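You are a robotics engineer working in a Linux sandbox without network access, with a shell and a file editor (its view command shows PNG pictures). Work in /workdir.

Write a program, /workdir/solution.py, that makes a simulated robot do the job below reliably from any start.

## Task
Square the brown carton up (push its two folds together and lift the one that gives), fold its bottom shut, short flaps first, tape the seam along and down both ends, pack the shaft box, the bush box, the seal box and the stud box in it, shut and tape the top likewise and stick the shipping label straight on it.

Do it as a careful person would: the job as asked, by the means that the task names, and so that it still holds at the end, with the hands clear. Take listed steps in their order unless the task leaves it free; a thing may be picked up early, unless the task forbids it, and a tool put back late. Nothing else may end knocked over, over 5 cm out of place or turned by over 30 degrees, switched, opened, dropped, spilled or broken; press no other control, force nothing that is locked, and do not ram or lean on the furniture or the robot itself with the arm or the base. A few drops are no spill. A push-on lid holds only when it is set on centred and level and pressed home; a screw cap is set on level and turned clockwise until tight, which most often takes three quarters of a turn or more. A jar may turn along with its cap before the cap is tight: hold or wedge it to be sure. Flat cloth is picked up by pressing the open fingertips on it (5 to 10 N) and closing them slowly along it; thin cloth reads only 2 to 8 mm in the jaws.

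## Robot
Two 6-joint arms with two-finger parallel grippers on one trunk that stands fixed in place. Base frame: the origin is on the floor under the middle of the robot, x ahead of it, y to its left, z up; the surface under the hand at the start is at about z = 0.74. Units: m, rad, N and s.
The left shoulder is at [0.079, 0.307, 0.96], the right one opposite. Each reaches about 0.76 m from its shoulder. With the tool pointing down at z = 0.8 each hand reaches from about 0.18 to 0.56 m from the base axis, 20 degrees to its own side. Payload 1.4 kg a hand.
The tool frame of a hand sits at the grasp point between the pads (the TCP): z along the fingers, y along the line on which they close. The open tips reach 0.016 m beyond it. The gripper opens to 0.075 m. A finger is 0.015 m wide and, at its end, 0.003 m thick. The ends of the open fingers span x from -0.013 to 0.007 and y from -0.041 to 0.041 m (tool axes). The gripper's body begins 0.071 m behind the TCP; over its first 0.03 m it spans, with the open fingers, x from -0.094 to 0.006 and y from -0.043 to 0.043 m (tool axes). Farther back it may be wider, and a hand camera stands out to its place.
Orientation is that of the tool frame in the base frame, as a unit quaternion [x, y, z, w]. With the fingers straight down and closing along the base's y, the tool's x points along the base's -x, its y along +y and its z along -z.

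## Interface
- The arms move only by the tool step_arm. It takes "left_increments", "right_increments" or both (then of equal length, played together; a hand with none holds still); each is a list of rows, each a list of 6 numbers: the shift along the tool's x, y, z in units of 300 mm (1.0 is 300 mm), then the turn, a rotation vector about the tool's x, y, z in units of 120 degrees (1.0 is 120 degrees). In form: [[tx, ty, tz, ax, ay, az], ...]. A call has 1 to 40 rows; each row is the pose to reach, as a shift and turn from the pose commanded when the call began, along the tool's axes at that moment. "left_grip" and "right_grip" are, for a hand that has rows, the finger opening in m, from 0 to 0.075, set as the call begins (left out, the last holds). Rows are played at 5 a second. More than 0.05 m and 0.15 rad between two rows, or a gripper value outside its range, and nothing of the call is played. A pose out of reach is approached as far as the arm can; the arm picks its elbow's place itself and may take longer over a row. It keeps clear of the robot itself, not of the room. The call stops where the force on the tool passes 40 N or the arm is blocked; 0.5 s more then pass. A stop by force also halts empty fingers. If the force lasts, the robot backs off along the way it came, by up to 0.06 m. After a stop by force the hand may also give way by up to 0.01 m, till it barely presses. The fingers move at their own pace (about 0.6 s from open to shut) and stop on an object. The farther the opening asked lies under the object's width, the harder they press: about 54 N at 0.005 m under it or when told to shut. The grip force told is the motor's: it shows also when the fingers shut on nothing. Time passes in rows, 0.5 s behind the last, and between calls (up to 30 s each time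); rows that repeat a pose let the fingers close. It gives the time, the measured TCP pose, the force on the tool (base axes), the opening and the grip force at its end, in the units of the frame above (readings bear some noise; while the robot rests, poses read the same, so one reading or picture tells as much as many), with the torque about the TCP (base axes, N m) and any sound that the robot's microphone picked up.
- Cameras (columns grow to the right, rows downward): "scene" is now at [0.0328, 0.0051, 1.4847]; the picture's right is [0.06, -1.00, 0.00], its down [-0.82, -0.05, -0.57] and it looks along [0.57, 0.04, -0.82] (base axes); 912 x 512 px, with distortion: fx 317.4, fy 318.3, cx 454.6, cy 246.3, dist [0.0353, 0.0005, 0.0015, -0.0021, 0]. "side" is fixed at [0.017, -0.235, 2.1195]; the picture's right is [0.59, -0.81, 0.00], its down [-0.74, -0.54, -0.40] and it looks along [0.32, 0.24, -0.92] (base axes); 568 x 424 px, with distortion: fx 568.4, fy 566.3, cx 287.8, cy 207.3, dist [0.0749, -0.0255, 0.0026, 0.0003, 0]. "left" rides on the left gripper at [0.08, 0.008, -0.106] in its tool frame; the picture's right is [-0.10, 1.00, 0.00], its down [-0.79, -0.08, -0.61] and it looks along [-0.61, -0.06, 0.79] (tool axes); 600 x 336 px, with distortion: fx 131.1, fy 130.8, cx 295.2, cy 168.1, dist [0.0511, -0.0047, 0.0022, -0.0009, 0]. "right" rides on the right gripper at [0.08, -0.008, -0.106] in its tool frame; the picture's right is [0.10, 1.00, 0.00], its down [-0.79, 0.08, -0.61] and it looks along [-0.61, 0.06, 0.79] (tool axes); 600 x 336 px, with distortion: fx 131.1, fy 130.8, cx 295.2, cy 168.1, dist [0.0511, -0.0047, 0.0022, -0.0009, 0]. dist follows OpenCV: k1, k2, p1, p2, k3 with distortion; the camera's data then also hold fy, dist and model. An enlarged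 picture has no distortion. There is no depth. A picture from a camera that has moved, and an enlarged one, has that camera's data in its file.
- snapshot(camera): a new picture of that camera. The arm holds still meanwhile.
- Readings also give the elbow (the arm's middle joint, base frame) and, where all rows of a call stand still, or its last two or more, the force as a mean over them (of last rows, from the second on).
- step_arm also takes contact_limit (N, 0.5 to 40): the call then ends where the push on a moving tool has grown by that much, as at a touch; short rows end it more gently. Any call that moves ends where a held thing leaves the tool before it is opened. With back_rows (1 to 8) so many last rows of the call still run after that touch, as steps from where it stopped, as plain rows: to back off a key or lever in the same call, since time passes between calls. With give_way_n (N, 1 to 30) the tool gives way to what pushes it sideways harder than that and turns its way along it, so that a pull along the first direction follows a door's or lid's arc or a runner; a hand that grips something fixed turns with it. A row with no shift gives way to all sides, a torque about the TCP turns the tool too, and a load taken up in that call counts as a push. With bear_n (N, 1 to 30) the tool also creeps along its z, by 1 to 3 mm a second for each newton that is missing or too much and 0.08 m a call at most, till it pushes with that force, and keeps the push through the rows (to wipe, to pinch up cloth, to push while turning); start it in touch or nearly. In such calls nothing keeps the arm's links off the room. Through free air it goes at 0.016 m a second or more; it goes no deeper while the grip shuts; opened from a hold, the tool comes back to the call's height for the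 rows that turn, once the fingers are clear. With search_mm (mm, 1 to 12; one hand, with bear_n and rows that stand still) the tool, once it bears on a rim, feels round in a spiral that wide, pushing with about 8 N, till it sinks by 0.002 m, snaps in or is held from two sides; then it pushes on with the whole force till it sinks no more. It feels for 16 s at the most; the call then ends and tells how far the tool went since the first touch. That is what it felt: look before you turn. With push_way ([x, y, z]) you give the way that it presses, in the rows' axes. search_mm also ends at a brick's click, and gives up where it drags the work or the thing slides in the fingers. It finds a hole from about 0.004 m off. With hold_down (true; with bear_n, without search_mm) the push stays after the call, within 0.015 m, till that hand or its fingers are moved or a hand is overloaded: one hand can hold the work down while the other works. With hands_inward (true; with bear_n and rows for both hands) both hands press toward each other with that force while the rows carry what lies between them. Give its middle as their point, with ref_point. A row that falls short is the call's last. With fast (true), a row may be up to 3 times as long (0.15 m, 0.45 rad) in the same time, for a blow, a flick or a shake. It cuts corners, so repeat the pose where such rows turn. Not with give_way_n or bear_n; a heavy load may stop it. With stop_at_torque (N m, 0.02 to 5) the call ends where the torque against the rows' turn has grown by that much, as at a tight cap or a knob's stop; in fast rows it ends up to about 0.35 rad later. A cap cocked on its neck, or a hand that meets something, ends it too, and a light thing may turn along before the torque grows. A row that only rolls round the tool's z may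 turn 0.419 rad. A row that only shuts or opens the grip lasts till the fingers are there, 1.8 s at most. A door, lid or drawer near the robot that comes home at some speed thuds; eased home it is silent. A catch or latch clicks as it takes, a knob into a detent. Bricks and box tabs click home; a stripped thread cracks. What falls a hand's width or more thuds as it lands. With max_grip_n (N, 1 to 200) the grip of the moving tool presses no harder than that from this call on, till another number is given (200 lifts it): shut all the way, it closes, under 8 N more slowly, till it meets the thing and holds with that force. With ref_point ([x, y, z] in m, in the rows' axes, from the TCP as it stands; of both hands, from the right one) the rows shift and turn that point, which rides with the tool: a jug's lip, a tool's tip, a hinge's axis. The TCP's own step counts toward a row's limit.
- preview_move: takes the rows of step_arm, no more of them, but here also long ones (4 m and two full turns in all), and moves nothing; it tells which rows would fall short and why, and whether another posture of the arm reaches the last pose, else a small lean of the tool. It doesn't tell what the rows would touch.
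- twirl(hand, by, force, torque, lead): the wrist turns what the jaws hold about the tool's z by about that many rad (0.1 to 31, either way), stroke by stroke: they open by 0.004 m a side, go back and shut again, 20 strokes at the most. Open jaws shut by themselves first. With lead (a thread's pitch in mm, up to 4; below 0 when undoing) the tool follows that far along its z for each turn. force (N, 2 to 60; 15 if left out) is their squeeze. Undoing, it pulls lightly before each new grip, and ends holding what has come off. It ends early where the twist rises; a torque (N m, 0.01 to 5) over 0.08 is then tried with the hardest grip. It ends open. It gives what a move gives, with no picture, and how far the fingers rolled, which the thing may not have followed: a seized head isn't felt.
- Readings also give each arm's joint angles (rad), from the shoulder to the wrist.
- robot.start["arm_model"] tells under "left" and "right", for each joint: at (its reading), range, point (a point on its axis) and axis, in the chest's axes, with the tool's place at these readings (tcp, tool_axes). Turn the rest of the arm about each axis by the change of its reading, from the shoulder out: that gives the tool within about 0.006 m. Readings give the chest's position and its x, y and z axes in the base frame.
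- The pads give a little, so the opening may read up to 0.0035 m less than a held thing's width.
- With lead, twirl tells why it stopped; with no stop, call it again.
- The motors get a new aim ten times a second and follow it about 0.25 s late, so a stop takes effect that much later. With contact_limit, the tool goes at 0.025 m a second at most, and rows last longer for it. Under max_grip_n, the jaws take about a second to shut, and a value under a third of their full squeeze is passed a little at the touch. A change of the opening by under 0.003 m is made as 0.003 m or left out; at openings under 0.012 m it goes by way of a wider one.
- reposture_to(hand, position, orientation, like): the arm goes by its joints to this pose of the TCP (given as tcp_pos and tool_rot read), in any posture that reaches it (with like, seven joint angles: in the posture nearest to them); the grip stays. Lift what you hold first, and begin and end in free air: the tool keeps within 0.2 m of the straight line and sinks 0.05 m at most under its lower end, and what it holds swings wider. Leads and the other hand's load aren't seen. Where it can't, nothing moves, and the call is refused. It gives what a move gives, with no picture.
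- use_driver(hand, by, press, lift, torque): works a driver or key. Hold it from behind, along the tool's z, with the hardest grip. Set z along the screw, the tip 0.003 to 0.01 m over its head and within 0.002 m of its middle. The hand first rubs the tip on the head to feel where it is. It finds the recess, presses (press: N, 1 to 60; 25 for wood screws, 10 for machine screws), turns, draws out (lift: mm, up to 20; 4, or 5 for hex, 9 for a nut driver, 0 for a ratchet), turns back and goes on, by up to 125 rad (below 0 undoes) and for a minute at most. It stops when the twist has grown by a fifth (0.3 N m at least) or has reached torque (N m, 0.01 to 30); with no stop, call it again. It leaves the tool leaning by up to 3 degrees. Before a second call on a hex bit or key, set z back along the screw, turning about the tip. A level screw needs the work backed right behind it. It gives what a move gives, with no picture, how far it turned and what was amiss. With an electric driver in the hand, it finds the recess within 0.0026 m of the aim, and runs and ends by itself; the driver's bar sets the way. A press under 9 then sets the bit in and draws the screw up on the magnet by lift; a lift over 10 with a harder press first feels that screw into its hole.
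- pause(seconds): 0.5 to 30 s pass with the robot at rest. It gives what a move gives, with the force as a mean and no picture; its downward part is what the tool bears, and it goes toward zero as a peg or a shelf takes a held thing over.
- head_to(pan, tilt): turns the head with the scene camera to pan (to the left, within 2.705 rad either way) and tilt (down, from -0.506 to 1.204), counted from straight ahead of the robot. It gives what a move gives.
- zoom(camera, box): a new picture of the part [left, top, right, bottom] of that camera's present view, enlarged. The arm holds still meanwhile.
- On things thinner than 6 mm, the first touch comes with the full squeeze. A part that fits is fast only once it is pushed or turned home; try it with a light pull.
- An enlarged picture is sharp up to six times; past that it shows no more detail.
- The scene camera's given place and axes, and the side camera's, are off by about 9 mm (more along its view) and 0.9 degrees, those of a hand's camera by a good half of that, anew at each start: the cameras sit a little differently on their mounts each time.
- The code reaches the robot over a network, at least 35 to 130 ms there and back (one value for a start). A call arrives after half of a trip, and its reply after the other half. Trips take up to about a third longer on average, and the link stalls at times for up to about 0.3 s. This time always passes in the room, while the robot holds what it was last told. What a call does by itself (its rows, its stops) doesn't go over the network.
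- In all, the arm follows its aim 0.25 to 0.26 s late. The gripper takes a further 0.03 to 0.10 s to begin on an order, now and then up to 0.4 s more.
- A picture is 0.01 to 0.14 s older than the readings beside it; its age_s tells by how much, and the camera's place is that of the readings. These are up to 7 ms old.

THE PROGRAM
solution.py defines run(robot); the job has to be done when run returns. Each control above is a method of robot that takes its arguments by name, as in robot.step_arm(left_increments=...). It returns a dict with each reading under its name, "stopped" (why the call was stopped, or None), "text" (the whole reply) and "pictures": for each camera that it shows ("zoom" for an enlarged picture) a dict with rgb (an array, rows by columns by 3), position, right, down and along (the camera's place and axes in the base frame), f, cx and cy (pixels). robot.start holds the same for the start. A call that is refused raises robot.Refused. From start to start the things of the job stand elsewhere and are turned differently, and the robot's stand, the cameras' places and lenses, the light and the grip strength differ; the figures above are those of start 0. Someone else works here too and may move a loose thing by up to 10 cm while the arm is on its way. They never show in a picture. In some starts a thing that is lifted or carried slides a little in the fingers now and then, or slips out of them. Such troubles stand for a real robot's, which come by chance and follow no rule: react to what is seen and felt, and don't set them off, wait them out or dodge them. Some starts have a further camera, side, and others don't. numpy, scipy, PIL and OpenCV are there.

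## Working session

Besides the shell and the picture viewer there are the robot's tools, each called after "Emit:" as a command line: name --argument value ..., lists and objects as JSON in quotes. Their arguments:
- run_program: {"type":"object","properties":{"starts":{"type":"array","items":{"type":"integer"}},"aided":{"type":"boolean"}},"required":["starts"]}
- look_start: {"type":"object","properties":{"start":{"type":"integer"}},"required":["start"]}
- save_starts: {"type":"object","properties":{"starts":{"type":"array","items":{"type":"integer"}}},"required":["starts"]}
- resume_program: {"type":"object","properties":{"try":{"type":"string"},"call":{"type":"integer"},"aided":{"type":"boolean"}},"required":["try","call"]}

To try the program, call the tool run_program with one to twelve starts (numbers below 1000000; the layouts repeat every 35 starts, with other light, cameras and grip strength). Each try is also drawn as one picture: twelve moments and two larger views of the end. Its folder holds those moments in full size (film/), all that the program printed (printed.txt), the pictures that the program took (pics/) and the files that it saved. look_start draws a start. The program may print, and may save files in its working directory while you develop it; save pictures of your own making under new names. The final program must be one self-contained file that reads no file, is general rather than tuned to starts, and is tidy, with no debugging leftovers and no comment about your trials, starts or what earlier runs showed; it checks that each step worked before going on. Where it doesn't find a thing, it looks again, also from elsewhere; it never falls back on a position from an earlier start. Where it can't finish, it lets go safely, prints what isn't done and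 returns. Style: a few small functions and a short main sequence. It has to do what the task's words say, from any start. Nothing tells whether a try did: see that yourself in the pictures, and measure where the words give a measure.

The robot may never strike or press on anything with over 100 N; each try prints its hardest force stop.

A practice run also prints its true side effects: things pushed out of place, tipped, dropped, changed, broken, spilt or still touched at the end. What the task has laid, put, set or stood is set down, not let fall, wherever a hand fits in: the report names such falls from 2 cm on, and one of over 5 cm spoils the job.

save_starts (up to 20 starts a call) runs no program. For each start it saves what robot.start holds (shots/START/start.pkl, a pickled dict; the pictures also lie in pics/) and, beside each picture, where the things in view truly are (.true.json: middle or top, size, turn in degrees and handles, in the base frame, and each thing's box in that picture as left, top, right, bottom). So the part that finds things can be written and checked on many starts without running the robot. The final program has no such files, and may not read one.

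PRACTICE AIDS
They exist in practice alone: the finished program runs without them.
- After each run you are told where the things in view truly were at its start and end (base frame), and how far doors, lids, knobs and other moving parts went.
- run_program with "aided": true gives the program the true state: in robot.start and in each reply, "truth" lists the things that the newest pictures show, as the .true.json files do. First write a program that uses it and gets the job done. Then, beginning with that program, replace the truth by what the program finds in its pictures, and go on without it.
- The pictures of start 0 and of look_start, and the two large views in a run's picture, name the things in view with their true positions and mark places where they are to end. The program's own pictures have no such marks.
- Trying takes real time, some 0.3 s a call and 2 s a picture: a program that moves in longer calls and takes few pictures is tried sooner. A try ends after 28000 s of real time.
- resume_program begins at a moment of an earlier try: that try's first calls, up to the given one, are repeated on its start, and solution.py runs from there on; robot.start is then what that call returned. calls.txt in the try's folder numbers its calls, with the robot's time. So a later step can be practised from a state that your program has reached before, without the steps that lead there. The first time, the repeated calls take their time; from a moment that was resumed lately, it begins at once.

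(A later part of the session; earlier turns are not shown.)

Emit:
run_program --starts '[1,14,19,25,3,10,15,2]' --aided true

```text
start 1: the program ran to its end; ended at 198 s after 125 calls; force stops 0; side effects: none; picture: runs/073_start1/film.png
truly, at the start (base frame, m): shaft box middle [0.628, 0.256, 0.765], turned 17.0 degrees; brown carton inside top [0.418, 0.046, 0.828], turned -92.0 degrees; bush box middle [0.725, 0.146, 0.757], turned -41.0 degrees; seal box middle [0.431, 0.351, 0.753], turned 72.0 degrees; stud box middle [0.412, 0.238, 0.754], turned 120.0 degrees; shipping label middle [0.54, -0.516, 0.815], turned -76.0 degrees; brown carton back bottom flap middle [0.363, -0.122, 0.752], turned to 0.0 degrees (shut 90.0, open 0.0); brown carton back wall middle [0.457, -0.125, 0.752], turned to 178.0 degrees (shut 90.0, open 0.0); brown carton left bottom flap middle [0.374, 0.083, 0.749], turned to 0.0 degrees (shut 90.0, open 0.0); brown carton front bottom flap middle [0.369, 0.048, 0.742], turned to 0.0 degrees (shut 90.0, open 0.0); brown carton left wall middle [0.464, 0.08, 0.749], turned to 2.0 degrees (shut 90.0, open 0.0); brown carton back top flap middle [0.55, -0.128, 0.752], turned to 0.0 degrees (shut 90.0, open 0.0); brown carton left top flap middle [0.553, 0.077, 0.749], turned to 0.0 degrees (shut 90.0, open 0.0); brown carton front top flap middle [0.556, 0.042, 0.742], turned to 0.0 degrees (shut 90.0, open 0.0); red tape gun middle [0.53, -0.33, 0.769], turned 7.0 degrees
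truly, at the end (base frame, m): shaft box middle [0.628, 0.256, 0.765], turned 17.0 degrees; brown carton inside top [0.415, 0.013, 0.828], turned -85.0 degrees; bush box middle [0.726, 0.146, 0.757], turned -41.0 degrees; seal box middle [0.428, 0.375, 0.753], turned -1.0 degrees; stud box middle [0.349, 0.346, 0.754], turned 90.0 degrees; shipping label middle [0.54, -0.516, 0.815], turned -76.0 degrees; brown carton left top flap middle [0.546, 0.06, 0.749], turned to 0.0 degrees (shut 90.0, open 0.0); spares carton leaflet middle [0.891, 0.018, 0.873], turned -90.0 degrees; brown carton front top flap middle [0.553, 0.026, 0.742], turned to 0.0 degrees (shut 90.0, open 0.0); brown carton left wall middle [0.456, 0.052, 0.749], turned to 2.0 degrees (shut 90.0, open 0.0); red tape gun middle [0.367, -0.565, 0.769], turned 73.0 degrees; brown carton back top flap middle [0.569, -0.143, 0.752], turned to 0.0 degrees (shut 90.0, open 0.0); brown carton right top flap middle [0.568, -0.179, 0.745], turned to -0.0 degrees (shut 90.0, open 0.0); brown carton left bottom flap middle [0.367, 0.044, 0.749], turned to 0.0 degrees (shut 90.0, open 0.0); brown carton front bottom flap middle [0.366, 0.008, 0.742], turned to 0.1 degrees (shut 90.0, open 0.0); brown carton back wall middle [0.475, -0.152, 0.752], turned to 178.0 degrees (shut 90.0, open 0.0)
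truly, parts that move: brown carton back bottom flap turns from 90 (shut) to 0 (open) degrees: 0 at the start, 0 to 0.4 on the way, 0.2 at the end; brown carton back wall turns from 90 (shut) to 0 (open) degrees: 178 at the start, 178 to 178 on the way, 178 at the end; brown carton left bottom flap turns from 90 (shut) to 0 (open) degrees: 0 at the start, 0 to 0 on the way, 0 at the end; brown carton front bottom flap turns from 90 (shut) to 0 (open) degrees: 0 at the start, 0 to 0.1 on the way, 0.1 at the end; brown carton left wall turns from 90 (shut) to 0 (open) degrees: 2 at the start, 2 to 2 on the way, 2 at the end; brown carton back top flap turns from 90 (shut) to 0 (open) degrees: 0 at the start, 0 to 0 on the way, 0 at the end; brown carton left top flap turns from 90 (shut) to 0 (open) degrees: 0 at the start, 0 to 0 on the way, 0 at the end; brown carton front top flap turns from 90 (shut) to 0 (open) degrees: 0 at the start, 0 to 0 on the way, 0 at the end

start 14: the program ran to its end; ended at 366 s after 186 calls; force stops 0; side effects: none; picture: runs/073_start14/film.png
truly, at the start (base frame, m): shaft box middle [0.576, 0.382, 0.765], turned -171.0 degrees; brown carton inside top [0.401, 0.21, 0.828], turned -117.0 degrees; bush box middle [0.375, 0.497, 0.757], turned 113.0 degrees; seal box middle [0.524, 0.498, 0.753], turned -69.0 degrees; stud box middle [0.381, 0.392, 0.754], turned -59.0 degrees; shipping label middle [0.299, -0.366, 0.815], turned -81.0 degrees; brown carton back bottom flap middle [0.279, 0.082, 0.752], turned to 0.0 degrees (shut 90.0, open 0.0); brown carton back wall middle [0.363, 0.039, 0.752], turned to 178.0 degrees (shut 90.0, open 0.0); brown carton back top flap middle [0.446, -0.004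, 0.752], turned to 0.0 degrees (shut 90.0, open 0.0); brown carton left bottom flap middle [0.377, 0.262, 0.749], turned to 0.0 degrees (shut 90.0, open 0.0); brown carton front bottom flap middle [0.357, 0.233, 0.742], turned to 0.0 degrees (shut 90.0, open 0.0); red tape gun middle [0.444, -0.16, 0.769], turned -6.0 degrees; brown carton left wall middle [0.457, 0.221, 0.749], turned to 2.0 degrees (shut 90.0, open 0.0); brown carton front top flap middle [0.524, 0.147, 0.742], turned to 0.0 degrees (shut 90.0, open 0.0); brown carton left top flap middle [0.537, 0.18, 0.749], turned to 0.0 degrees (shut 90.0, open 0.0); label feeder middle [0.325, -0.362, 0.777], turned -81.0 degrees
truly, at the end (base frame, m): brown carton middle [0.518, 0.085, 0.876], turned -9.0 degrees; shaft box middle [0.576, 0.382, 0.765], turned -171.0 degrees; brown carton inside top [0.531, 0.171, 0.921], turned -9.0 degrees; bush box middle [0.375, 0.497, 0.757], turned 113.0 degrees; seal box middle [0.524, 0.498, 0.753], turned -69.0 degrees; stud box middle [0.423, 0.425, 0.754], turned 28.0 degrees; shipping label middle [0.299, -0.366, 0.815], turned -81.0 degrees; brown carton front bottom flap middle [0.519, 0.086, 0.97], turned to 1.4 degrees (shut 90.0, open 0.0); brown carton left bottom flap middle [0.456, 0.181, 0.917], turned to 98.5 degrees (shut 90.0, open 0.0); brown carton right bottom flap middle [0.613, 0.16, 0.916], turned to 100.2 degrees (shut 90.0, open 0.0); brown carton back bottom flap middle [0.548, 0.236, 0.965], turned to 27.6 degrees (shut 90.0, open 0.0); brown carton front top flap middle [0.518, 0.084, 0.783], turned to -0.9 degrees (shut 90.0, open 0.0); brown carton left wall middle [0.414, 0.189, 0.876], turned to 87.7 degrees (shut 90.0, open 0.0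); brown carton back wall middle [0.551, 0.255, 0.876], turned to 92.3 degrees (shut 90.0, open 0.0); brown carton right wall middle [0.655, 0.152, 0.876], turned to 87.7 degrees (shut 90.0, open 0.0); brown carton left top flap middle [0.415, 0.189, 0.787], turned to 1.0 degrees (shut 90.0, open 0.0)
truly, parts that move: brown carton back bottom flap turns from 90 (shut) to 0 (open) degrees: 0 at the start, -2.4 to 56.6 on the way, 27.6 at the end; brown carton back wall turns from 90 (shut) to 0 (open) degrees: 178 at the start, 45 to 178 on the way, 92.3 at the end; brown carton back top flap turns from 90 (shut) to 0 (open) degrees: 0 at the start, -0.6 to 2 on the way, 2 at the end; brown carton left bottom flap turns from 90 (shut) to 0 (open) degrees: 0 at the start, 0 to 161 on the way, 98.5 at the end; brown carton front bottom flap turns from 90 (shut) to 0 (open) degrees: 0 at the start, -2.4 to 12.1 on the way, 1.4 at the end; brown carton left wall turns from 90 (shut) to 0 (open) degrees: 2 at the start, 2 to 135 on the way, 87.7 at the end; brown carton front top flap turns from 90 (shut) to 0 (open) degrees: 0 at the start, -0.9 to 1.2 on the way, -0.9 at the end; brown carton left top flap turns from 90 (shut) to 0 (open) degrees: 0 at the start, -0.3 to 2.8 on the way, 1 at the end

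start 19: the program ran to its end; ended at 334 s after 168 calls; force stops 0; side effects: spares carton back bottom is still touched; spares carton front bottom is still touched; sp gun is still touched; picture: runs/073_start19/film.png
truly, at the start (base frame, m): brown carton middle [0.409, 0.086, 0.742], turned -83.0 degrees; shaft box middle [0.605, 0.214, 0.765], turned 2.0 degrees; brown carton inside top [0.364, 0.08, 0.828], turned -83.0 degrees; bush box middle [0.577, 0.379, 0.757], turned -39.0 degrees; seal box middle [0.347, 0.277, 0.753], turned -97.0 degrees; stud box middle [0.424, 0.415, 0.754], turned -112.0 degrees; shipping label middle [0.495, -0.45, 0.815], turned -90.0 degrees; brown carton back bottom flap middle [0.336, -0.095, 0.752], turned to 0.0 degrees (shut 90.0, open 0.0); brown carton front bottom flap middle [0.315, 0.074, 0.742], turned to 0.0 degrees (shut 90.0, open 0.0); brown carton back wall middle [0.43, -0.083, 0.752], turned to 178.0 degrees (shut 90.0, open 0.0); brown carton left bottom flap middle [0.315, 0.109, 0.749], turned to 0.0 degrees (shut 90.0, open 0.0); brown carton left wall middle [0.404, 0.12, 0.749], turned to 2.0 degrees (shut 90.0, open 0.0); brown carton back top flap middle [0.523, -0.071, 0.752], turned to 0.0 degrees (shut 90.0, open 0.0); red tape gun middle [0.41, -0.273, 0.769], turned -10.0 degrees; brown carton front top flap middle [0.502, 0.097, 0.742], turned to 0.0 degrees (shut 90.0, open 0.0); brown carton left top flap middle [0.493, 0.132, 0.749], turned to 0.0 degrees (shut 90.0, open 0.0)
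truly, at the end (base frame, m): brown carton middle [0.397, -0.103, 0.876], turned -40.0 degrees; shaft box middle [0.605, 0.214, 0.765], turned 2.0 degrees; brown carton inside top [0.453, -0.037, 0.921], turned -40.0 degrees; bush box middle [0.577, 0.379, 0.757], turned -39.0 degrees; seal box middle [0.303, 0.274, 0.753], turned 1.0 degrees; stud box middle [0.424, 0.415, 0.754], turned -112.0 degrees; shipping label middle [0.495, -0.45, 0.815], turned -90.0 degrees; brown carton left bottom flap middle [0.395, 0.011, 0.917], turned to 98.7 degrees (shut 90.0, open 0.0); red tape gun middle [0.374, -0.594, 0.775], turned 173.0 degrees; brown carton front bottom flap middle [0.424, -0.072, 0.941], turned to 71.5 degrees (shut 90.0, open 0.0); brown carton back bottom flap middle [0.488, -0.006, 0.942], turned to 69.9 degrees (shut 90.0, open 0.0); brown carton left wall middle [0.363, 0.04, 0.876], turned to 87.7 degrees (shut 90.0, open 0.0); brown carton back wall middle [0.515, 0.025, 0.876], turned to 92.3 degrees (shut 90.0, open 0.0); brown carton right bottom flap middle [0.517, -0.089, 0.921], turned to 93.0 degrees (shut 90.0, open 0.0); label feeder middle [0.521, -0.45, 0.777], turned -90.0 degrees; brown carton left top flap middle [0.363, 0.04, 0.787], turned to -0.0 degrees (shut 90.0, open 0.0)
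truly, parts that move: brown carton back bottom flap turns from 90 (shut) to 0 (open) degrees: 0 at the start, -0.8 to 90.4 on the way, 69.9 at the end; brown carton front bottom flap turns from 90 (shut) to 0 (open) degrees: 0 at the start, 0 to 82.8 on the way, 71.5 at the end; brown carton back wall turns from 90 (shut) to 0 (open) degrees: 178 at the start, 45.2 to 178 on the way, 92.3 at the end; brown carton left bottom flap turns from 90 (shut) to 0 (open) degrees: 0 at the start, 0 to 162.1 on the way, 98.7 at the end; brown carton left wall turns from 90 (shut) to 0 (open) degrees: 2 at the start, 2 to 134.8 on the way, 87.7 at the end; brown carton back top flap turns from 90 (shut) to 0 (open) degrees: 0 at the start, -0.2 to 2.3 on the way, 1.9 at the end; brown carton front top flap turns from 90 (shut) to 0 (open) degrees: 0 at the start, 0 to 3 on the way, 0.3 at the end; brown carton left top flap turns from 90 (shut) to 0 (open) degrees: 0 at the start, 0 to 0 on the way, -0 at the end

start 25: the program ran to its end; ended at 393 s after 211 calls; force stops 3, the hardest at 40 N; side effects: none; picture: runs/073_start25/film.png
truly, at the start (base frame, m): brown carton middle [0.394, 0.114, 0.742], turned -89.0 degrees; shaft box middle [0.53, 0.38, 0.765], turned 103.0 degrees; brown carton inside top [0.35, 0.113, 0.828], turned -89.0 degrees; bush box middle [0.416, 0.335, 0.757], turned 81.0 degrees; seal box middle [0.228, 0.384, 0.753], turned -143.0 degrees; stud box middle [0.368, 0.455, 0.754], turned -50.0 degrees; shipping label middle [0.344, -0.486, 0.815], turned -102.0 degrees; brown carton back bottom flap middle [0.304, -0.058, 0.752], turned to 0.0 degrees (shut 90.0, open 0.0); brown carton back wall middle [0.398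, -0.056, 0.752], turned to 178.0 degrees (shut 90.0, open 0.0); brown carton front bottom flap middle [0.3, 0.112, 0.742], turned to 0.0 degrees (shut 90.0, open 0.0); brown carton left bottom flap middle [0.303, 0.147, 0.749], turned to 0.0 degrees (shut 90.0, open 0.0); brown carton back top flap middle [0.492, -0.054, 0.752], turned to 0.0 degrees (shut 90.0, open 0.0); brown carton left wall middle [0.393, 0.149, 0.749], turned to 2.0 degrees (shut 90.0, open 0.0); brown carton front top flap middle [0.488, 0.116, 0.742], turned to 0.0 degrees (shut 90.0, open 0.0); red tape gun middle [0.444, -0.251, 0.769], turned 19.0 degrees; brown carton left top flap middle [0.483, 0.151, 0.749], turned to 0.0 degrees (shut 90.0, open 0.0)
truly, at the end (base frame, m): brown carton middle [0.514, 0.114, 0.876], turned -8.0 degrees; shaft box middle [0.53, 0.38, 0.765], turned 103.0 degrees; brown carton inside top [0.526, 0.2, 0.921], turned -8.0 degrees; bush box middle [0.484, 0.496, 0.757], turned -2.0 degrees; seal box middle [0.228, 0.384, 0.753], turned -143.0 degrees; stud box middle [0.337, 0.466, 0.754], turned 22.0 degrees; shipping label middle [0.344, -0.486, 0.815], turned -102.0 degrees; brown carton back bottom flap middle [0.54, 0.251, 0.953], turned to 52.9 degrees (shut 90.0, open 0.0); brown carton front bottom flap middle [0.514, 0.115, 0.97], turned to 1.5 degrees (shut 90.0, open 0.0); brown carton left bottom flap middle [0.451, 0.209, 0.918], turned to 96.7 degrees (shut 90.0, open 0.0); brown carton right bottom flap middle [0.609, 0.19, 0.915], turned to 101.2 degrees (shut 90.0, open 0.0); brown carton back wall middle [0.545, 0.285, 0.876], turned to 92.3 degrees (shut 90.0, open 0.0); brown carton left wall middle [0.409, 0.217, 0.876], turned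 to 87.7 degrees (shut 90.0, open 0.0); brown carton right wall middle [0.65, 0.182, 0.876], turned to 87.7 degrees (shut 90.0, open 0.0); brown carton front top flap middle [0.514, 0.113, 0.783], turned to -1.3 degrees (shut 90.0, open 0.0); brown carton back top flap middle [0.545, 0.28, 0.783], turned to 6.0 degrees (shut 90.0, open 0.0)
truly, parts that move: brown carton back bottom flap turns from 90 (shut) to 0 (open) degrees: 0 at the start, -3.3 to 90.6 on the way, 52.9 at the end; brown carton back wall turns from 90 (shut) to 0 (open) degrees: 178 at the start, 45 to 178 on the way, 92.3 at the end; brown carton front bottom flap turns from 90 (shut) to 0 (open) degrees: 0 at the start, -2.4 to 11.1 on the way, 1.5 at the end; brown carton left bottom flap turns from 90 (shut) to 0 (open) degrees: 0 at the start, 0 to 158.4 on the way, 96.7 at the end; brown carton back top flap turns from 90 (shut) to 0 (open) degrees: 0 at the start, -1 to 17.5 on the way, 6 at the end; brown carton left wall turns from 90 (shut) to 0 (open) degrees: 2 at the start, 2 to 135 on the way, 87.7 at the end; brown carton front top flap turns from 90 (shut) to 0 (open) degrees: 0 at the start, -1.4 to 2.1 on the way, -1.3 at the end; brown carton left top flap turns from 90 (shut) to 0 (open) degrees: 0 at the start, 0 to 3.4 on the way, 1.3 at the end

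start 3: the program ran to its end; ended at 340 s after 168 calls; force stops 0; side effects: spares carton back bottom is still touched; spares carton front bottom is still touched; sp gun is still touched; picture: runs/073_start3/film.png
truly, at the start (base frame, m): brown carton middle [0.436, 0.145, 0.742], turned -78.0 degrees; shaft box middle [0.618, 0.419, 0.765], turned 118.0 degrees; brown carton inside top [0.392, 0.136, 0.828], turned -78.0 degrees; bush box middle [0.628, 0.264, 0.757], turned 91.0 degrees; seal box middle [0.397, 0.472, 0.753], turned -53.0 degrees; stud box middle [0.478, 0.339, 0.754], turned -141.0 degrees; shipping label middle [0.476, -0.45, 0.815], turned -97.0 degrees; brown carton back bottom flap middle [0.379, -0.04, 0.752], turned to 0.0 degrees (shut 90.0, open 0.0); brown carton front bottom flap middle [0.344, 0.126, 0.742], turned to 0.0 degrees (shut 90.0, open 0.0); brown carton left bottom flap middle [0.34, 0.161, 0.749], turned to 0.0 degrees (shut 90.0, open 0.0); brown carton back wall middle [0.471, -0.021, 0.752], turned to 178.0 degrees (shut 90.0, open 0.0); brown carton left wall middle [0.428, 0.18, 0.749], turned to 2.0 degrees (shut 90.0, open 0.0); brown carton back top flap middle [0.563, -0.001, 0.752], turned to 0.0 degrees (shut 90.0, open 0.0); red tape gun middle [0.466, -0.233, 0.769], turned 4.0 degrees; brown carton front top flap middle [0.527, 0.165, 0.742], turned to 0.0 degrees (shut 90.0, open 0.0); brown carton left top flap middle [0.516, 0.198, 0.749], turned to 0.0 degrees (shut 90.0, open 0.0)
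truly, at the end (base frame, m): brown carton middle [0.428, -0.105, 0.876], turned -34.0 degrees; shaft box middle [0.618, 0.419, 0.765], turned 118.0 degrees; brown carton inside top [0.477, -0.033, 0.921], turned -34.0 degrees; bush box middle [0.628, 0.264, 0.757], turned 91.0 degrees; seal box middle [0.405, 0.457, 0.753], turned -55.0 degrees; stud box middle [0.548, 0.376, 0.754], turned 122.0 degrees; shipping label middle [0.476, -0.45, 0.815], turned -97.0 degrees; brown carton left bottom flap middle [0.414, 0.008, 0.92], turned to 93.9 degrees (shut 90.0, open 0.0); red tape gun middle [0.34, -0.613, 0.775], turned 92.0 degrees; brown carton front bottom flap middle [0.451, -0.072, 0.943], turned to 67.8 degrees (shut 90.0, open 0.0); brown carton left wall middle [0.379, 0.034, 0.876], turned to 87.7 degrees (shut 90.0, open 0.0); brown carton back bottom flap middle [0.508, 0.001, 0.942], turned to 69.4 degrees (shut 90.0, open 0.0); brown carton back wall middle [0.531, 0.035, 0.876], turned to 92.3 degrees (shut 90.0, open 0.0); brown carton right bottom flap middle [0.546, -0.078, 0.919], turned to 95.0 degrees (shut 90.0, open 0.0); brown carton left top flap middle [0.38, 0.033, 0.787], turned to 1.3 degrees (shut 90.0, open 0.0); brown carton front top flap middle [0.428, -0.105, 0.783], turned to 0.5 degrees (shut 90.0, open 0.0)
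truly, parts that move: brown carton back bottom flap turns from 90 (shut) to 0 (open) degrees: 0 at the start, -1.3 to 82.1 on the way, 69.4 at the end; brown carton front bottom flap turns from 90 (shut) to 0 (open) degrees: 0 at the start, 0 to 81.7 on the way, 67.8 at the end; brown carton left bottom flap turns from 90 (shut) to 0 (open) degrees: 0 at the start, 0 to 154 on the way, 93.9 at the end; brown carton back wall turns from 90 (shut) to 0 (open) degrees: 178 at the start, 45 to 178 on the way, 92.3 at the end; brown carton left wall turns from 90 (shut) to 0 (open) degrees: 2 at the start, 2 to 135 on the way, 87.7 at the end; brown carton back top flap turns from 90 (shut) to 0 (open) degrees: 0 at the start, -0.6 to 1.5 on the way, 1.5 at the end; brown carton front top flap turns from 90 (shut) to 0 (open) degrees: 0 at the start, 0 to 1.6 on the way, 0.5 at the end; brown carton left top flap turns from 90 (shut) to 0 (open) degrees: 0 at the start, 0 to 2.9 on the way, 1.3 at the end

start 10: the program ran to its end; ended at 201 s after 107 calls; force stops 4, the hardest at 40 N; side effects: spares carton right is still touched; spares carton back is still touched; picture: runs/073_start10/film.png
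truly, at the start (base frame, m): shaft box middle [0.731, 0.395, 0.765], turned 176.0 degrees; brown carton inside top [0.465, 0.145, 0.828], turned -90.0 degrees; bush box middle [0.737, 0.312, 0.757], turned 103.0 degrees; seal box middle [0.561, 0.39, 0.753], turned 114.0 degrees; stud box middle [0.436, 0.453, 0.754], turned 9.0 degrees; shipping label middle [0.465, -0.41, 0.815], turned -90.0 degrees; brown carton back bottom flap middle [0.416, -0.025, 0.752], turned to 0.0 degrees (shut 90.0, open 0.0); brown carton front bottom flap middle [0.416, 0.145, 0.742], turned to 0.0 degrees (shut 90.0, open 0.0); brown carton back wall middle [0.51, -0.025, 0.752], turned to 178.0 degrees (shut 90.0, open 0.0); brown carton left bottom flap middle [0.42, 0.18, 0.749], turned to 0.0 degrees (shut 90.0, open 0.0); brown carton left wall middle [0.51, 0.18, 0.749], turned to 2.0 degrees (shut 90.0, open 0.0); brown carton back top flap middle [0.604, -0.025, 0.752], turned to 0.0 degrees (shut 90.0, open 0.0); red tape gun middle [0.529, -0.251, 0.769], turned 2.0 degrees; brown carton front top flap middle [0.604, 0.145, 0.742], turned to 0.0 degrees (shut 90.0, open 0.0); brown carton left top flap middle [0.6, 0.18, 0.749], turned to 0.0 degrees (shut 90.0, open 0.0)
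truly, at the end (base frame, m): brown carton middle [0.444, 0.126, 0.742], turned -74.0 degrees; shaft box middle [0.731, 0.395, 0.765], turned 176.0 degrees; brown carton inside top [0.401, 0.115, 0.829], turned -74.0 degrees; bush box middle [0.737, 0.312, 0.757], turned 103.0 degrees; seal box middle [0.561, 0.39, 0.753], turned 114.0 degrees; stud box middle [0.451, 0.479, 0.754], turned -31.0 degrees; shipping label middle [0.465, -0.41, 0.815], turned -90.0 degrees; brown carton right wall middle [0.5, -0.071, 0.747], turned to 2.0 degrees (shut 90.0, open 0.0); brown carton left wall middle [0.434, 0.16, 0.749], turned to 2.0 degrees (shut 90.0, open 0.0); brown carton left top flap middle [0.521, 0.185, 0.75], turned to -1.1 degrees (shut 90.0, open 0.0); brown carton right bottom flap middle [0.413, -0.095, 0.748], turned to 1.2 degrees (shut 90.0, open 0.0); brown carton back wall middle [0.49, -0.037, 0.753], turned to 178.0 degrees (shut 90.0, open 0.0); brown carton right top flap middle [0.586, -0.046, 0.747], turned to 0.5 degrees (shut 90.0, open 0.0); brown carton front top flap middle [0.534, 0.152, 0.743], turned to 1.2 degrees (shut 90.0, open 0.0); brown carton back bottom flap middle [0.4, -0.063, 0.754], turned to -1.2 degrees (shut 90.0, open 0.0); brown carton left bottom flap middle [0.348, 0.136, 0.75], turned to -1.1 degrees (shut 90.0, open 0.0)
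truly, parts that move: brown carton back bottom flap turns from 90 (shut) to 0 (open) degrees: 0 at the start, -1.2 to 0.4 on the way, -1.2 at the end; brown carton front bottom flap turns from 90 (shut) to 0 (open) degrees: 0 at the start, 0 to 3.8 on the way, 1.2 at the end; brown carton back wall turns from 90 (shut) to 0 (open) degrees: 178 at the start, 154.2 to 178 on the way, 178 at the end; brown carton left bottom flap turns from 90 (shut) to 0 (open) degrees: 0 at the start, -3.3 to 0 on the way, -1.1 at the end; brown carton left wall turns from 90 (shut) to 0 (open) degrees: 2 at the start, 2 to 25.8 on the way, 2 at the end; brown carton back top flap turns from 90 (shut) to 0 (open) degrees: 0 at the start, -0.2 to 0.1 on the way, -0.2 at the end; brown carton front top flap turns from 90 (shut) to 0 (open) degrees: 0 at the start, 0 to 2.2 on the way, 1.2 at the end; brown carton left top flap turns from 90 (shut) to 0 (open) degrees: 0 at the start, -1.8 to 0.1 on the way, -1.1 at the end

start 15: the program ran to its end; ended at 377 s after 198 calls; force stops 0; side effects: spares carton back bottom is still touched; spares carton front bottom is still touched; sp gun is still touched; picture: runs/073_start15/film.png
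truly, at the start (base frame, m): shaft box middle [0.595, 0.473, 0.765], turned -133.0 degrees; brown carton inside top [0.365, 0.245, 0.828], turned -90.0 degrees; bush box middle [0.411, 0.516, 0.757], turned -74.0 degrees; seal box middle [0.301, 0.45, 0.753], turned -110.0 degrees; stud box middle [0.303, 0.558, 0.754], turned -137.0 degrees; shipping label middle [0.365, -0.31, 0.815], turned -90.0 degrees; brown carton back bottom flap middle [0.316, 0.075, 0.752], turned to 0.0 degrees (shut 90.0, open 0.0); brown carton left bottom flap middle [0.32, 0.28, 0.749], turned to 0.0 degrees (shut 90.0, open 0.0); brown carton back wall middle [0.41, 0.075, 0.752], turned to 178.0 degrees (shut 90.0, open 0.0); brown carton front bottom flap middle [0.316, 0.245, 0.742], turned to 0.0 degrees (shut 90.0, open 0.0); brown carton left wall middle [0.41, 0.28, 0.749], turned to 2.0 degrees (shut 90.0, open 0.0); red tape gun middle [0.429, -0.151, 0.769], turned 2.0 degrees; brown carton left top flap middle [0.5, 0.28, 0.749], turned to 0.0 degrees (shut 90.0, open 0.0); brown carton back top flap middle [0.504, 0.075, 0.752], turned to 0.0 degrees (shut 90.0, open 0.0); brown carton front top flap middle [0.504, 0.245, 0.742], turned to 0.0 degrees (shut 90.0, open 0.0); label feeder middle [0.391, -0.31, 0.777], turned -90.0 degrees
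truly, at the end (base frame, m): brown carton middle [0.47, -0.102, 0.876], turned -19.0 degrees; shaft box middle [0.595, 0.473, 0.765], turned -133.0 degrees; brown carton inside top [0.498, -0.02, 0.921], turned -19.0 degrees; bush box middle [0.407, 0.535, 0.757], turned -72.0 degrees; seal box middle [0.37, 0.627, 0.753], turned 152.0 degrees; stud box middle [0.302, 0.557, 0.754], turned -137.0 degrees; shipping label middle [0.365, -0.31, 0.815], turned -90.0 degrees; brown carton left bottom flap middle [0.425, 0.004, 0.916], turned to 99.4 degrees (shut 90.0, open 0.0); red tape gun middle [0.421, -0.472, 0.776], turned 177.0 degrees; brown carton left wall middle [0.385, 0.019, 0.876], turned to 88.2 degrees (shut 90.0, open 0.0); brown carton front bottom flap middle [0.483, -0.064, 0.943], turned to 68.7 degrees (shut 90.0, open 0.0); brown carton back bottom flap middle [0.518, 0.022, 0.942], turned to 70.3 degrees (shut 90.0, open 0.0); brown carton back wall middle [0.531, 0.06, 0.876], turned to 91.8 degrees (shut 90.0, open 0.0); label feeder middle [0.391, -0.31, 0.777], turned -90.0 degrees; brown carton right bottom flap middle [0.576, -0.046, 0.916], turned to 99.7 degrees (shut 90.0, open 0.0); brown carton left top flap middle [0.385, 0.019, 0.787], turned to -0.1 degrees (shut 90.0, open 0.0)
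truly, parts that move: brown carton back bottom flap turns from 90 (shut) to 0 (open) degrees: 0 at the start, -3.2 to 82.6 on the way, 70.3 at the end; brown carton left bottom flap turns from 90 (shut) to 0 (open) degrees: 0 at the start, 0 to 162.7 on the way, 99.4 at the end; brown carton back wall turns from 90 (shut) to 0 (open) degrees: 178 at the start, 46.6 to 178 on the way, 91.8 at the end; brown carton front bottom flap turns from 90 (shut) to 0 (open) degrees: 0 at the start, -2.5 to 90.5 on the way, 68.7 at the end; brown carton left wall turns from 90 (shut) to 0 (open) degrees: 2 at the start, 2 to 133.4 on the way, 88.2 at the end; brown carton left top flap turns from 90 (shut) to 0 (open) degrees: 0 at the start, -0.2 to 0 on the way, -0.1 at the end; brown carton back top flap turns from 90 (shut) to 0 (open) degrees: 0 at the start, -1.7 to 5.8 on the way, -0.3 at the end; brown carton front top flap turns from 90 (shut) to 0 (open) degrees: 0 at the start, -4.4 to 6 on the way, 2.2 at the end

start 2: the program ran to its end; ended at 388 s after 202 calls; force stops 0; side effects: spares carton back bottom is still touched; spares carton front bottom is still touched; sp gun is still touched; picture: runs/073_start2/film.png
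truly, at the start (base frame, m): shaft box middle [0.681, 0.296, 0.765], turned 139.0 degrees; brown carton inside top [0.415, 0.095, 0.828], turned -90.0 degrees; bush box middle [0.307, 0.292, 0.757], turned 116.0 degrees; seal box middle [0.398, 0.308, 0.753], turned 94.0 degrees; stud box middle [0.508, 0.398, 0.754], turned -13.0 degrees; shipping label middle [0.415, -0.46, 0.815], turned -90.0 degrees; brown carton back bottom flap middle [0.366, -0.075, 0.752], turned to 0.0 degrees (shut 90.0, open 0.0); brown carton front bottom flap middle [0.366, 0.095, 0.742], turned to 0.0 degrees (shut 90.0, open 0.0); brown carton left bottom flap middle [0.37, 0.13, 0.749], turned to 0.0 degrees (shut 90.0, open 0.0); brown carton back wall middle [0.46, -0.075, 0.752], turned to 178.0 degrees (shut 90.0, open 0.0); brown carton left wall middle [0.46, 0.13, 0.749], turned to 2.0 degrees (shut 90.0, open 0.0); brown carton back top flap middle [0.554, -0.075, 0.752], turned to 0.0 degrees (shut 90.0, open 0.0); brown carton left top flap middle [0.55, 0.13, 0.749], turned to 0.0 degrees (shut 90.0, open 0.0); brown carton front top flap middle [0.554, 0.095, 0.742], turned to 0.0 degrees (shut 90.0, open 0.0); red tape gun middle [0.479, -0.301, 0.769], turned 2.0 degrees
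truly, at the end (base frame, m): brown carton middle [0.441, -0.089, 0.876], turned -34.0 degrees; shaft box middle [0.681, 0.296, 0.765], turned 139.0 degrees; brown carton inside top [0.489, -0.017, 0.921], turned -34.0 degrees; bush box middle [0.327, 0.446, 0.757], turned -2.0 degrees; seal box middle [0.442, 0.479, 0.753], turned -5.0 degrees; stud box middle [0.525, 0.423, 0.754], turned -62.0 degrees; shipping label middle [0.415, -0.46, 0.815], turned -90.0 degrees; brown carton left bottom flap middle [0.425, 0.025, 0.915], turned to 101.5 degrees (shut 90.0, open 0.0); red tape gun middle [0.549, -0.523, 0.774], turned -102.0 degrees; brown carton front bottom flap middle [0.464, -0.055, 0.941], turned to 71.6 degrees (shut 90.0, open 0.0); brown carton back bottom flap middle [0.52, 0.019, 0.943], turned to 68.3 degrees (shut 90.0, open 0.0); label feeder middle [0.441, -0.46, 0.777], turned -90.0 degrees; brown carton left wall middle [0.391, 0.049, 0.876], turned to 88.1 degrees (shut 90.0, open 0.0); brown carton back wall middle [0.542, 0.052, 0.876], turned to 91.9 degrees (shut 90.0, open 0.0); brown carton right bottom flap middle [0.558, -0.062, 0.916], turned to 100.1 degrees (shut 90.0, open 0.0); brown carton left top flap middle [0.391, 0.049, 0.787], turned to 1.3 degrees (shut 90.0, open 0.0)
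truly, parts that move: brown carton back bottom flap turns from 90 (shut) to 0 (open) degrees: 0 at the start, -1.1 to 90.5 on the way, 68.3 at the end; brown carton front bottom flap turns from 90 (shut) to 0 (open) degrees: 0 at the start, -1.5 to 85.5 on the way, 71.6 at the end; brown carton left bottom flap turns from 90 (shut) to 0 (open) degrees: 0 at the start, 0 to 166.1 on the way, 101.5 at the end; brown carton back wall turns from 90 (shut) to 0 (open) degrees: 178 at the start, 45.9 to 178 on the way, 91.9 at the end; brown carton left wall turns from 90 (shut) to 0 (open) degrees: 2 at the start, 2 to 134.1 on the way, 88.1 at the end; brown carton back top flap turns from 90 (shut) to 0 (open) degrees: 0 at the start, -0.5 to 2.8 on the way, 2.2 at the end; brown carton left top flap turns from 90 (shut) to 0 (open) degrees: 0 at the start, 0 to 2.5 on the way, 1.3 at the end; brown carton front top flap turns from 90 (shut) to 0 (open) degrees: 0 at the start, -1 to 1.9 on the way, -0.1 at the end
```

```bash
cd /workdir; for s in 19 3; do sed -n '/== 7/,$p' runs/073_start$s/o.txt | cut -c1-160 | grep -v "^  *File\|^    " | head -8; tail -12 runs/073_start$s/t.txt | cut -c1-170; done; grep "^==" runs/073_start15/o.txt | tail -1
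```

```text
== 7 taping the bottom: call 150 t 312 cpu 13 real 1154
gun [0.366, -0.595, 0.769] 175.0 0
carton bottom ajar [ 0.451 -0.04 ] 0.876 49.3 bbf=52 bw=92 fbf=47 lbf=99 lw=88 rbf=93
  STOP 166 stopped in row 10 (left hand): the arm was blocked (hand on something outside); the commanded pose i []
hold 0.03391239123083978 [0. 0. 0.] bbf=70 bw=92 fbf=72 lbf=99 lw=88 rbf=93
carton bottom shut [ 0.455 -0.039] 0.876 48.7 bbf=70 bw=92 fbf=72 lbf=99 lw=88 rbf=93
Traceback (most recent call last):
<run_path>.Trouble: flaps wrong
152 318 travel<pick<take_gun C[451, -40, 876]/49/0 bbf=52 bw=92 fbf=47 lbf=99 R[-431, -330, 67]F[0, 0, -1]o52   
153 319 track<pick<take_gun C[451, -40, 876]/49/0 bbf=52 bw=92 fbf=47 lbf=99 R[-431, -329, 54]F[0, 0, -2]o52   
154 320 track<pick<take_gun C[451, -40, 876]/49/0 bbf=52 bw=92 fbf=47 lbf=99 R[-432, -328, 8]F[0, 0, -1]o52   
155 322 grip<pick<take_gun C[451, -40, 876]/49/0 bbf=52 bw=92 fbf=47 lbf=99 R[-433, -328, 6]F[0, 0, -1]o22   
156 323 shift<pick<take_gun C[451, -40, 876]/49/0 bbf=52 bw=92 fbf=47 lbf=99 R[-430, -329, 23]F[0, 1, 6]o22 red [367, -594, 784]/173/1  
158 326 travel<hold_down<tape C[451, -40, 876]/49/0 bbf=52 bw=92 fbf=47 lbf=99 rbf=93 L[0, 69, 273]F[0, 1, 1]o75 red [368, -595, 785]/173/1  
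159 327 track<hold_down<tape C[451, -40, 876]/49/0 bbf=52 bw=92 fbf=50 lbf=99 rbf=93 L[0, 68, 247]F[0, -3, -2]o75   
161 328 track<hold_down<tape C[454, -39, 876]/49/0 bbf=57 bw=92 fbf=55 lbf=99 rbf=93 L[-6, 64, 239]F[0, -2, -3]o62   
162 329 track<hold_down<tape C[454, -38, 876]/48/0 bbf=66 bw=92 fbf=64 lbf=99 rbf=93 L[-6, 64, 229]F[0, -2, -5]o53   
163 330 track<hold_down<tape C[454, -39, 876]/48/0 bbf=75 bw=92 fbf=74 lbf=99 rbf=93 L[-5, 64, 217]F[0, -1, -6]o48   
165 331 track<hold_down<tape C[454, -39, 876]/48/0 bbf=83 bw=92 fbf=83 lbf=99 rbf=93 L[-5, 64, 208]F[0, -1, -7]o45   
166 334 hold_down<tape<_run_code C[455, -39, 876]/49/0 bbf=70 bw=92 fbf=72 lbf=99 rbf=93 L[-3, 57, 224]F[0, -2, -19]o45 red [374, -594, 775]/173/3  stopped in row 10 (lef
== 7 taping the bottom: call 150 t 318 cpu 15 real 1224
gun [0.34, -0.604, 0.769] 91.0 0
carton bottom ajar [ 0.479 -0.033] 0.876 53.8 bbf=47 bw=92 fbf=47 lbf=94 lw=88 rbf=95
  STOP 166 stopped in row 11 (left hand): the arm was blocked (hand on something outside); the commanded pose i []
hold 0.01950466910576665 [0. 0. 0.] bbf=69 bw=92 fbf=68 lbf=94 lw=88 rbf=95
carton bottom shut [ 0.478 -0.035] 0.876 54.7 bbf=69 bw=92 fbf=68 lbf=94 lw=88 rbf=95
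Traceback (most recent call last):
<run_path>.Trouble: flaps wrong
152 324 travel<pick<take_gun C[479, -33, 876]/54/0 bbf=47 bw=92 fbf=47 lbf=94 R[-572, -269, 66]F[0, 0, 0]o52   
153 325 track<pick<take_gun C[479, -33, 876]/54/0 bbf=47 bw=92 fbf=47 lbf=94 R[-573, -270, 53]F[0, 0, -1]o52   
154 326 track<pick<take_gun C[479, -33, 876]/54/0 bbf=47 bw=92 fbf=47 lbf=94 R[-572, -267, 9]F[0, 0, -1]o52   
155 328 grip<pick<take_gun C[479, -33, 876]/54/0 bbf=47 bw=92 fbf=47 lbf=94 R[-572, -267, 9]F[0, 0, -1]o22 red [338, -604, 769]/92/1  
156 329 shift<pick<take_gun C[479, -33, 876]/54/0 bbf=47 bw=92 fbf=47 lbf=94 R[-572, -268, 26]F[0, 1, 6]o22 red [338, -607, 783]/92/2  
158 332 travel<hold_down<tape C[479, -33, 876]/54/0 bbf=47 bw=92 fbf=47 lbf=94 rbf=95 L[0, 69, 274]F[0, 1, 1]o74   
159 333 track<hold_down<tape C[479, -33, 876]/54/0 bbf=47 bw=92 fbf=47 lbf=94 rbf=95 L[-1, 70, 240]F[0, -1, -1]o74   
161 334 track<hold_down<tape C[479, -34, 876]/55/0 bbf=50 bw=92 fbf=48 lbf=94 rbf=95 L[4, 67, 235]F[0, -2, -2]o62 red [339, -608, 784]/92/3  
162 335 track<hold_down<tape C[479, -35, 876]/55/0 bbf=56 bw=92 fbf=53 lbf=94 rbf=95 L[2, 64, 228]F[0, -3, -4]o52   
163 336 track<hold_down<tape C[478, -35, 876]/55/0 bbf=64 bw=92 fbf=60 lbf=94 rbf=95 L[3, 62, 218]F[0, -2, -5]o48   
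165 337 track<hold_down<tape C[478, -35, 876]/55/0 bbf=70 bw=92 fbf=68 lbf=94 rbf=95 L[3, 63, 208]F[0, -2, -6]o45   
166 340 hold_down<tape<_run_code C[478, -35, 876]/55/0 bbf=69 bw=92 fbf=68 lbf=94 rbf=95 L[5, 61, 210]F[0, 0, -17]o45 red [340, -613, 775]/92/4  stopped in row 11 (left h
== 7 taping the bottom: call 180 t 355 cpu 15 real 1423
```

```bash
cd /workdir && grep -n "fold_long" runs/073_start14/t.txt | cut -d: -f2- | cut -c1-170 | sed 's/track<bend<fold_long_flaps/B/' | tail -24; echo; grep "slide_box" runs/073_start1/t.txt | head -8 | cut -c1-200; grep slide runs/073_start1/o.txt | head -2
```

```text
154 330 track<fold_long_flaps<_run_code C[511, 32, 876]/66/0 bbf=25 bw=92 lbf=98 rbf=100 L[71, 12, 252]F[0, 0, 1]o0 R[-104, -10, 255]F[1, 0, 0]o0   
155 330 B C[511, 32, 876]/66/0 bbf=25 bw=92 lbf=98 rbf=100 L[66, 12, 253]F[0, 0, 0]o0 R[-97, -12, 255]F[1, 0, -1]o0   
157 332 B C[517, 40, 876]/68/0 bbf=26 bw=92 lbf=98 rbf=100 L[57, 12, 252]F[0, 0, 1]o0 R[-90, -7, 254]F[1, 0, 0]o0   
158 332 B C[525, 48, 876]/73/0 bbf=31 bw=92 fbf=2 lbf=98 rbf=100 L[50, 11, 250]F[-1, 0, 0]o0 R[-89, 6, 248]F[2, 0, 0]o0   
159 333 B C[527, 54, 876]/75/0 bbf=42 bw=92 fbf=6 lbf=98 rbf=100 L[35, 11, 244]F[-3, 0, 0]o0 R[-84, 2, 241]F[4, 0, -1]o0   
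161 334 B C[532, 88, 876]/78/0 bbf=25 bw=92 lbf=98 rbf=100 L[-39, 20, 235]F[0, 0, 0]o0 R[-89, 10, 234]F[1, 0, 0]o0   
162 335 B C[532, 91, 876]/78/0 bbf=25 bw=92 lbf=98 rbf=100 L[-39, 15, 221]F[0, 0, -1]o0 R[-89, 2, 220]F[1, 0, 0]o0   
163 336 B C[533, 95, 876]/78/0 bbf=25 bw=92 lbf=98 rbf=100 L[-42, 16, 203]F[0, 0, -1]o0 R[-88, 0, 205]F[0, 0, -1]o0   
165 337 B C[533, 93, 876]/78/0 bbf=25 bw=92 lbf=98 rbf=100 L[-45, 17, 191]F[0, 0, -1]o0 R[-87, 0, 194]F[1, 0, -1]o0   
166 343 fold_long_flaps<_run_code<_run_module_as_main C[533, 93, 876]/78/0 bbf=25 bw=92 lbf=98 rbf=100 L[-45, 17, 191]F[0, 0, -1]o0 R[-87, 1, 194]F[1, 0, -1]o0   
167 345 fold_long_flaps<_run_code<_run_module_as_main C[532, 94, 876]/77/0 bbf=25 bw=92 lbf=98 rbf=100 L[24, 2, 273]F[0, 0, 0]o0 R[-154, 13, 269]F[-1, 0, 1]o0   
169 347 travel<fold_long_flaps<_run_code C[533, 95, 876]/77/0 bbf=25 bw=92 lbf=98 rbf=100 R[-122, -11, 258]F[0, 0, 0]o0   
170 348 travel<fold_long_flaps<_run_code C[533, 95, 876]/77/0 bbf=25 bw=92 lbf=98 rbf=100 L[88, 13, 260]F[0, 0, 1]o0   
171 349 track<fold_long_flaps<_run_code C[533, 95, 876]/77/0 bbf=25 bw=92 lbf=98 rbf=100 L[71, 12, 254]F[0, 0, 0]o0 R[-103, -12, 256]F[1, 0, 0]o0   
172 350 B C[533, 95, 876]/77/0 bbf=25 bw=92 lbf=98 rbf=100 L[65, 12, 251]F[0, 0, 0]o0 R[-96, -12, 252]F[0, 0, 0]o0   
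174 351 B C[536, 103, 876]/79/0 bbf=25 bw=92 lbf=98 rbf=100 L[59, 13, 253]F[0, 0, 0]o0 R[-88, -7, 259]F[1, 0, -1]o0   
175 352 B C[538, 110, 876]/80/0 bbf=30 bw=92 fbf=3 lbf=98 rbf=100 L[51, 12, 250]F[-1, 0, 0]o0 R[-86, -10, 246]F[2, 0, 0]o0   
176 353 B C[540, 116, 876]/82/0 bbf=42 bw=92 fbf=5 lbf=98 rbf=100 L[33, 11, 244]F[-3, -1, -1]o0 R[-80, -7, 246]F[4, 1, -1]o0   
178 354 B C[540, 120, 876]/83/0 bbf=57 bw=92 fbf=5 lbf=98 rbf=100 L[18, 10, 232]F[-4, 0, -1]o0 R[-80, 2, 215]F[6, 0, 0]o0   
179 356 B C[534, 170, 876]/80/0 bbf=28 bw=92 lbf=98 rbf=100 L[-70, 6, 218]F[0, 0, 0]o0 R[-91, 4, 209]F[0, 0, 2]o0   
180 357 B C[534, 170, 876]/80/0 bbf=28 bw=92 lbf=98 rbf=100 L[-57, 1, 206]F[0, -1, -1]o0 R[-109, 3, 203]F[0, 0, 0]o0   
182 358 B C[534, 169, 876]/80/0 bbf=28 bw=92 lbf=98 rbf=100 L[-51, -1, 191]F[-1, 0, -1]o0 R[-149, 46, 154]F[0, 0, 1]o0   
183 364 fold_long_flaps<_run_code<_run_module_as_main C[534, 169, 876]/80/0 bbf=28 bw=92 lbf=98 rbf=100 L[-53, -1, 190]F[0, 0, -1]o0 R[-149, 46, 154]F[0, 0, 1]o0   
184 365 fold_long_flaps<_run_code<_run_module_as_main C[534, 169, 876]/80/0 bbf=28 bw=92 lbf=98 rbf=100 L[-51, 0, 203]F[19, 12, 23]o0 R[-102, -16, 206]F[-23, 4, 18]o0   

63 127 travel<slide_box<pull_box C[467, -67, 748]/5/90 bw=178 L[281, 187, 69]F[1, 0, -1]o22   
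64 128 track<slide_box<pull_box C[467, -67, 748]/5/90 bw=178 L[281, 187, 50]F[1, 0, -1]o22   
66 128 track<slide_box<pull_box C[467, -67, 748]/5/90 bw=178 L[282, 187, 46]F[1, 0, -1]o22   
67 131 slide_box<pull_box<shift_box C[467, -67, 748]/5/90 bw=178 L[284, 187, 41]F[1, 0, -9]o22   
68 133 slide_box<pull_box<shift_box C[467, -67, 748]/5/90 bw=178 L[281, 185, 48]F[0, 1, -12]o22   stopped in row 4 (left hand): the arm was blocked (hand on something o
70 135 shift<slide_box<pull_box C[467, -67, 748]/5/90 bw=178 L[275, 187, 80]F[-1, 0, 2]o22   
72 137 travel<slide_box<pull_box C[467, -67, 748]/5/90 bw=178 L[277, 189, 54]F[-1, 0, 1]o22   
73 138 track<slide_box<pull_box C[467, -67, 748]/5/90 bw=178 L[282, 188, 50]F[1, 0, -1]o22   
slide [-0.039  0.011  0.   ] [0.73  0.145 0.774] [ 0.746 -0.173 -0.643]
slide [-0.039  0.011  0.   ] [0.73  0.145 0.774] [ 0.746 -0.173 -0.643]
```

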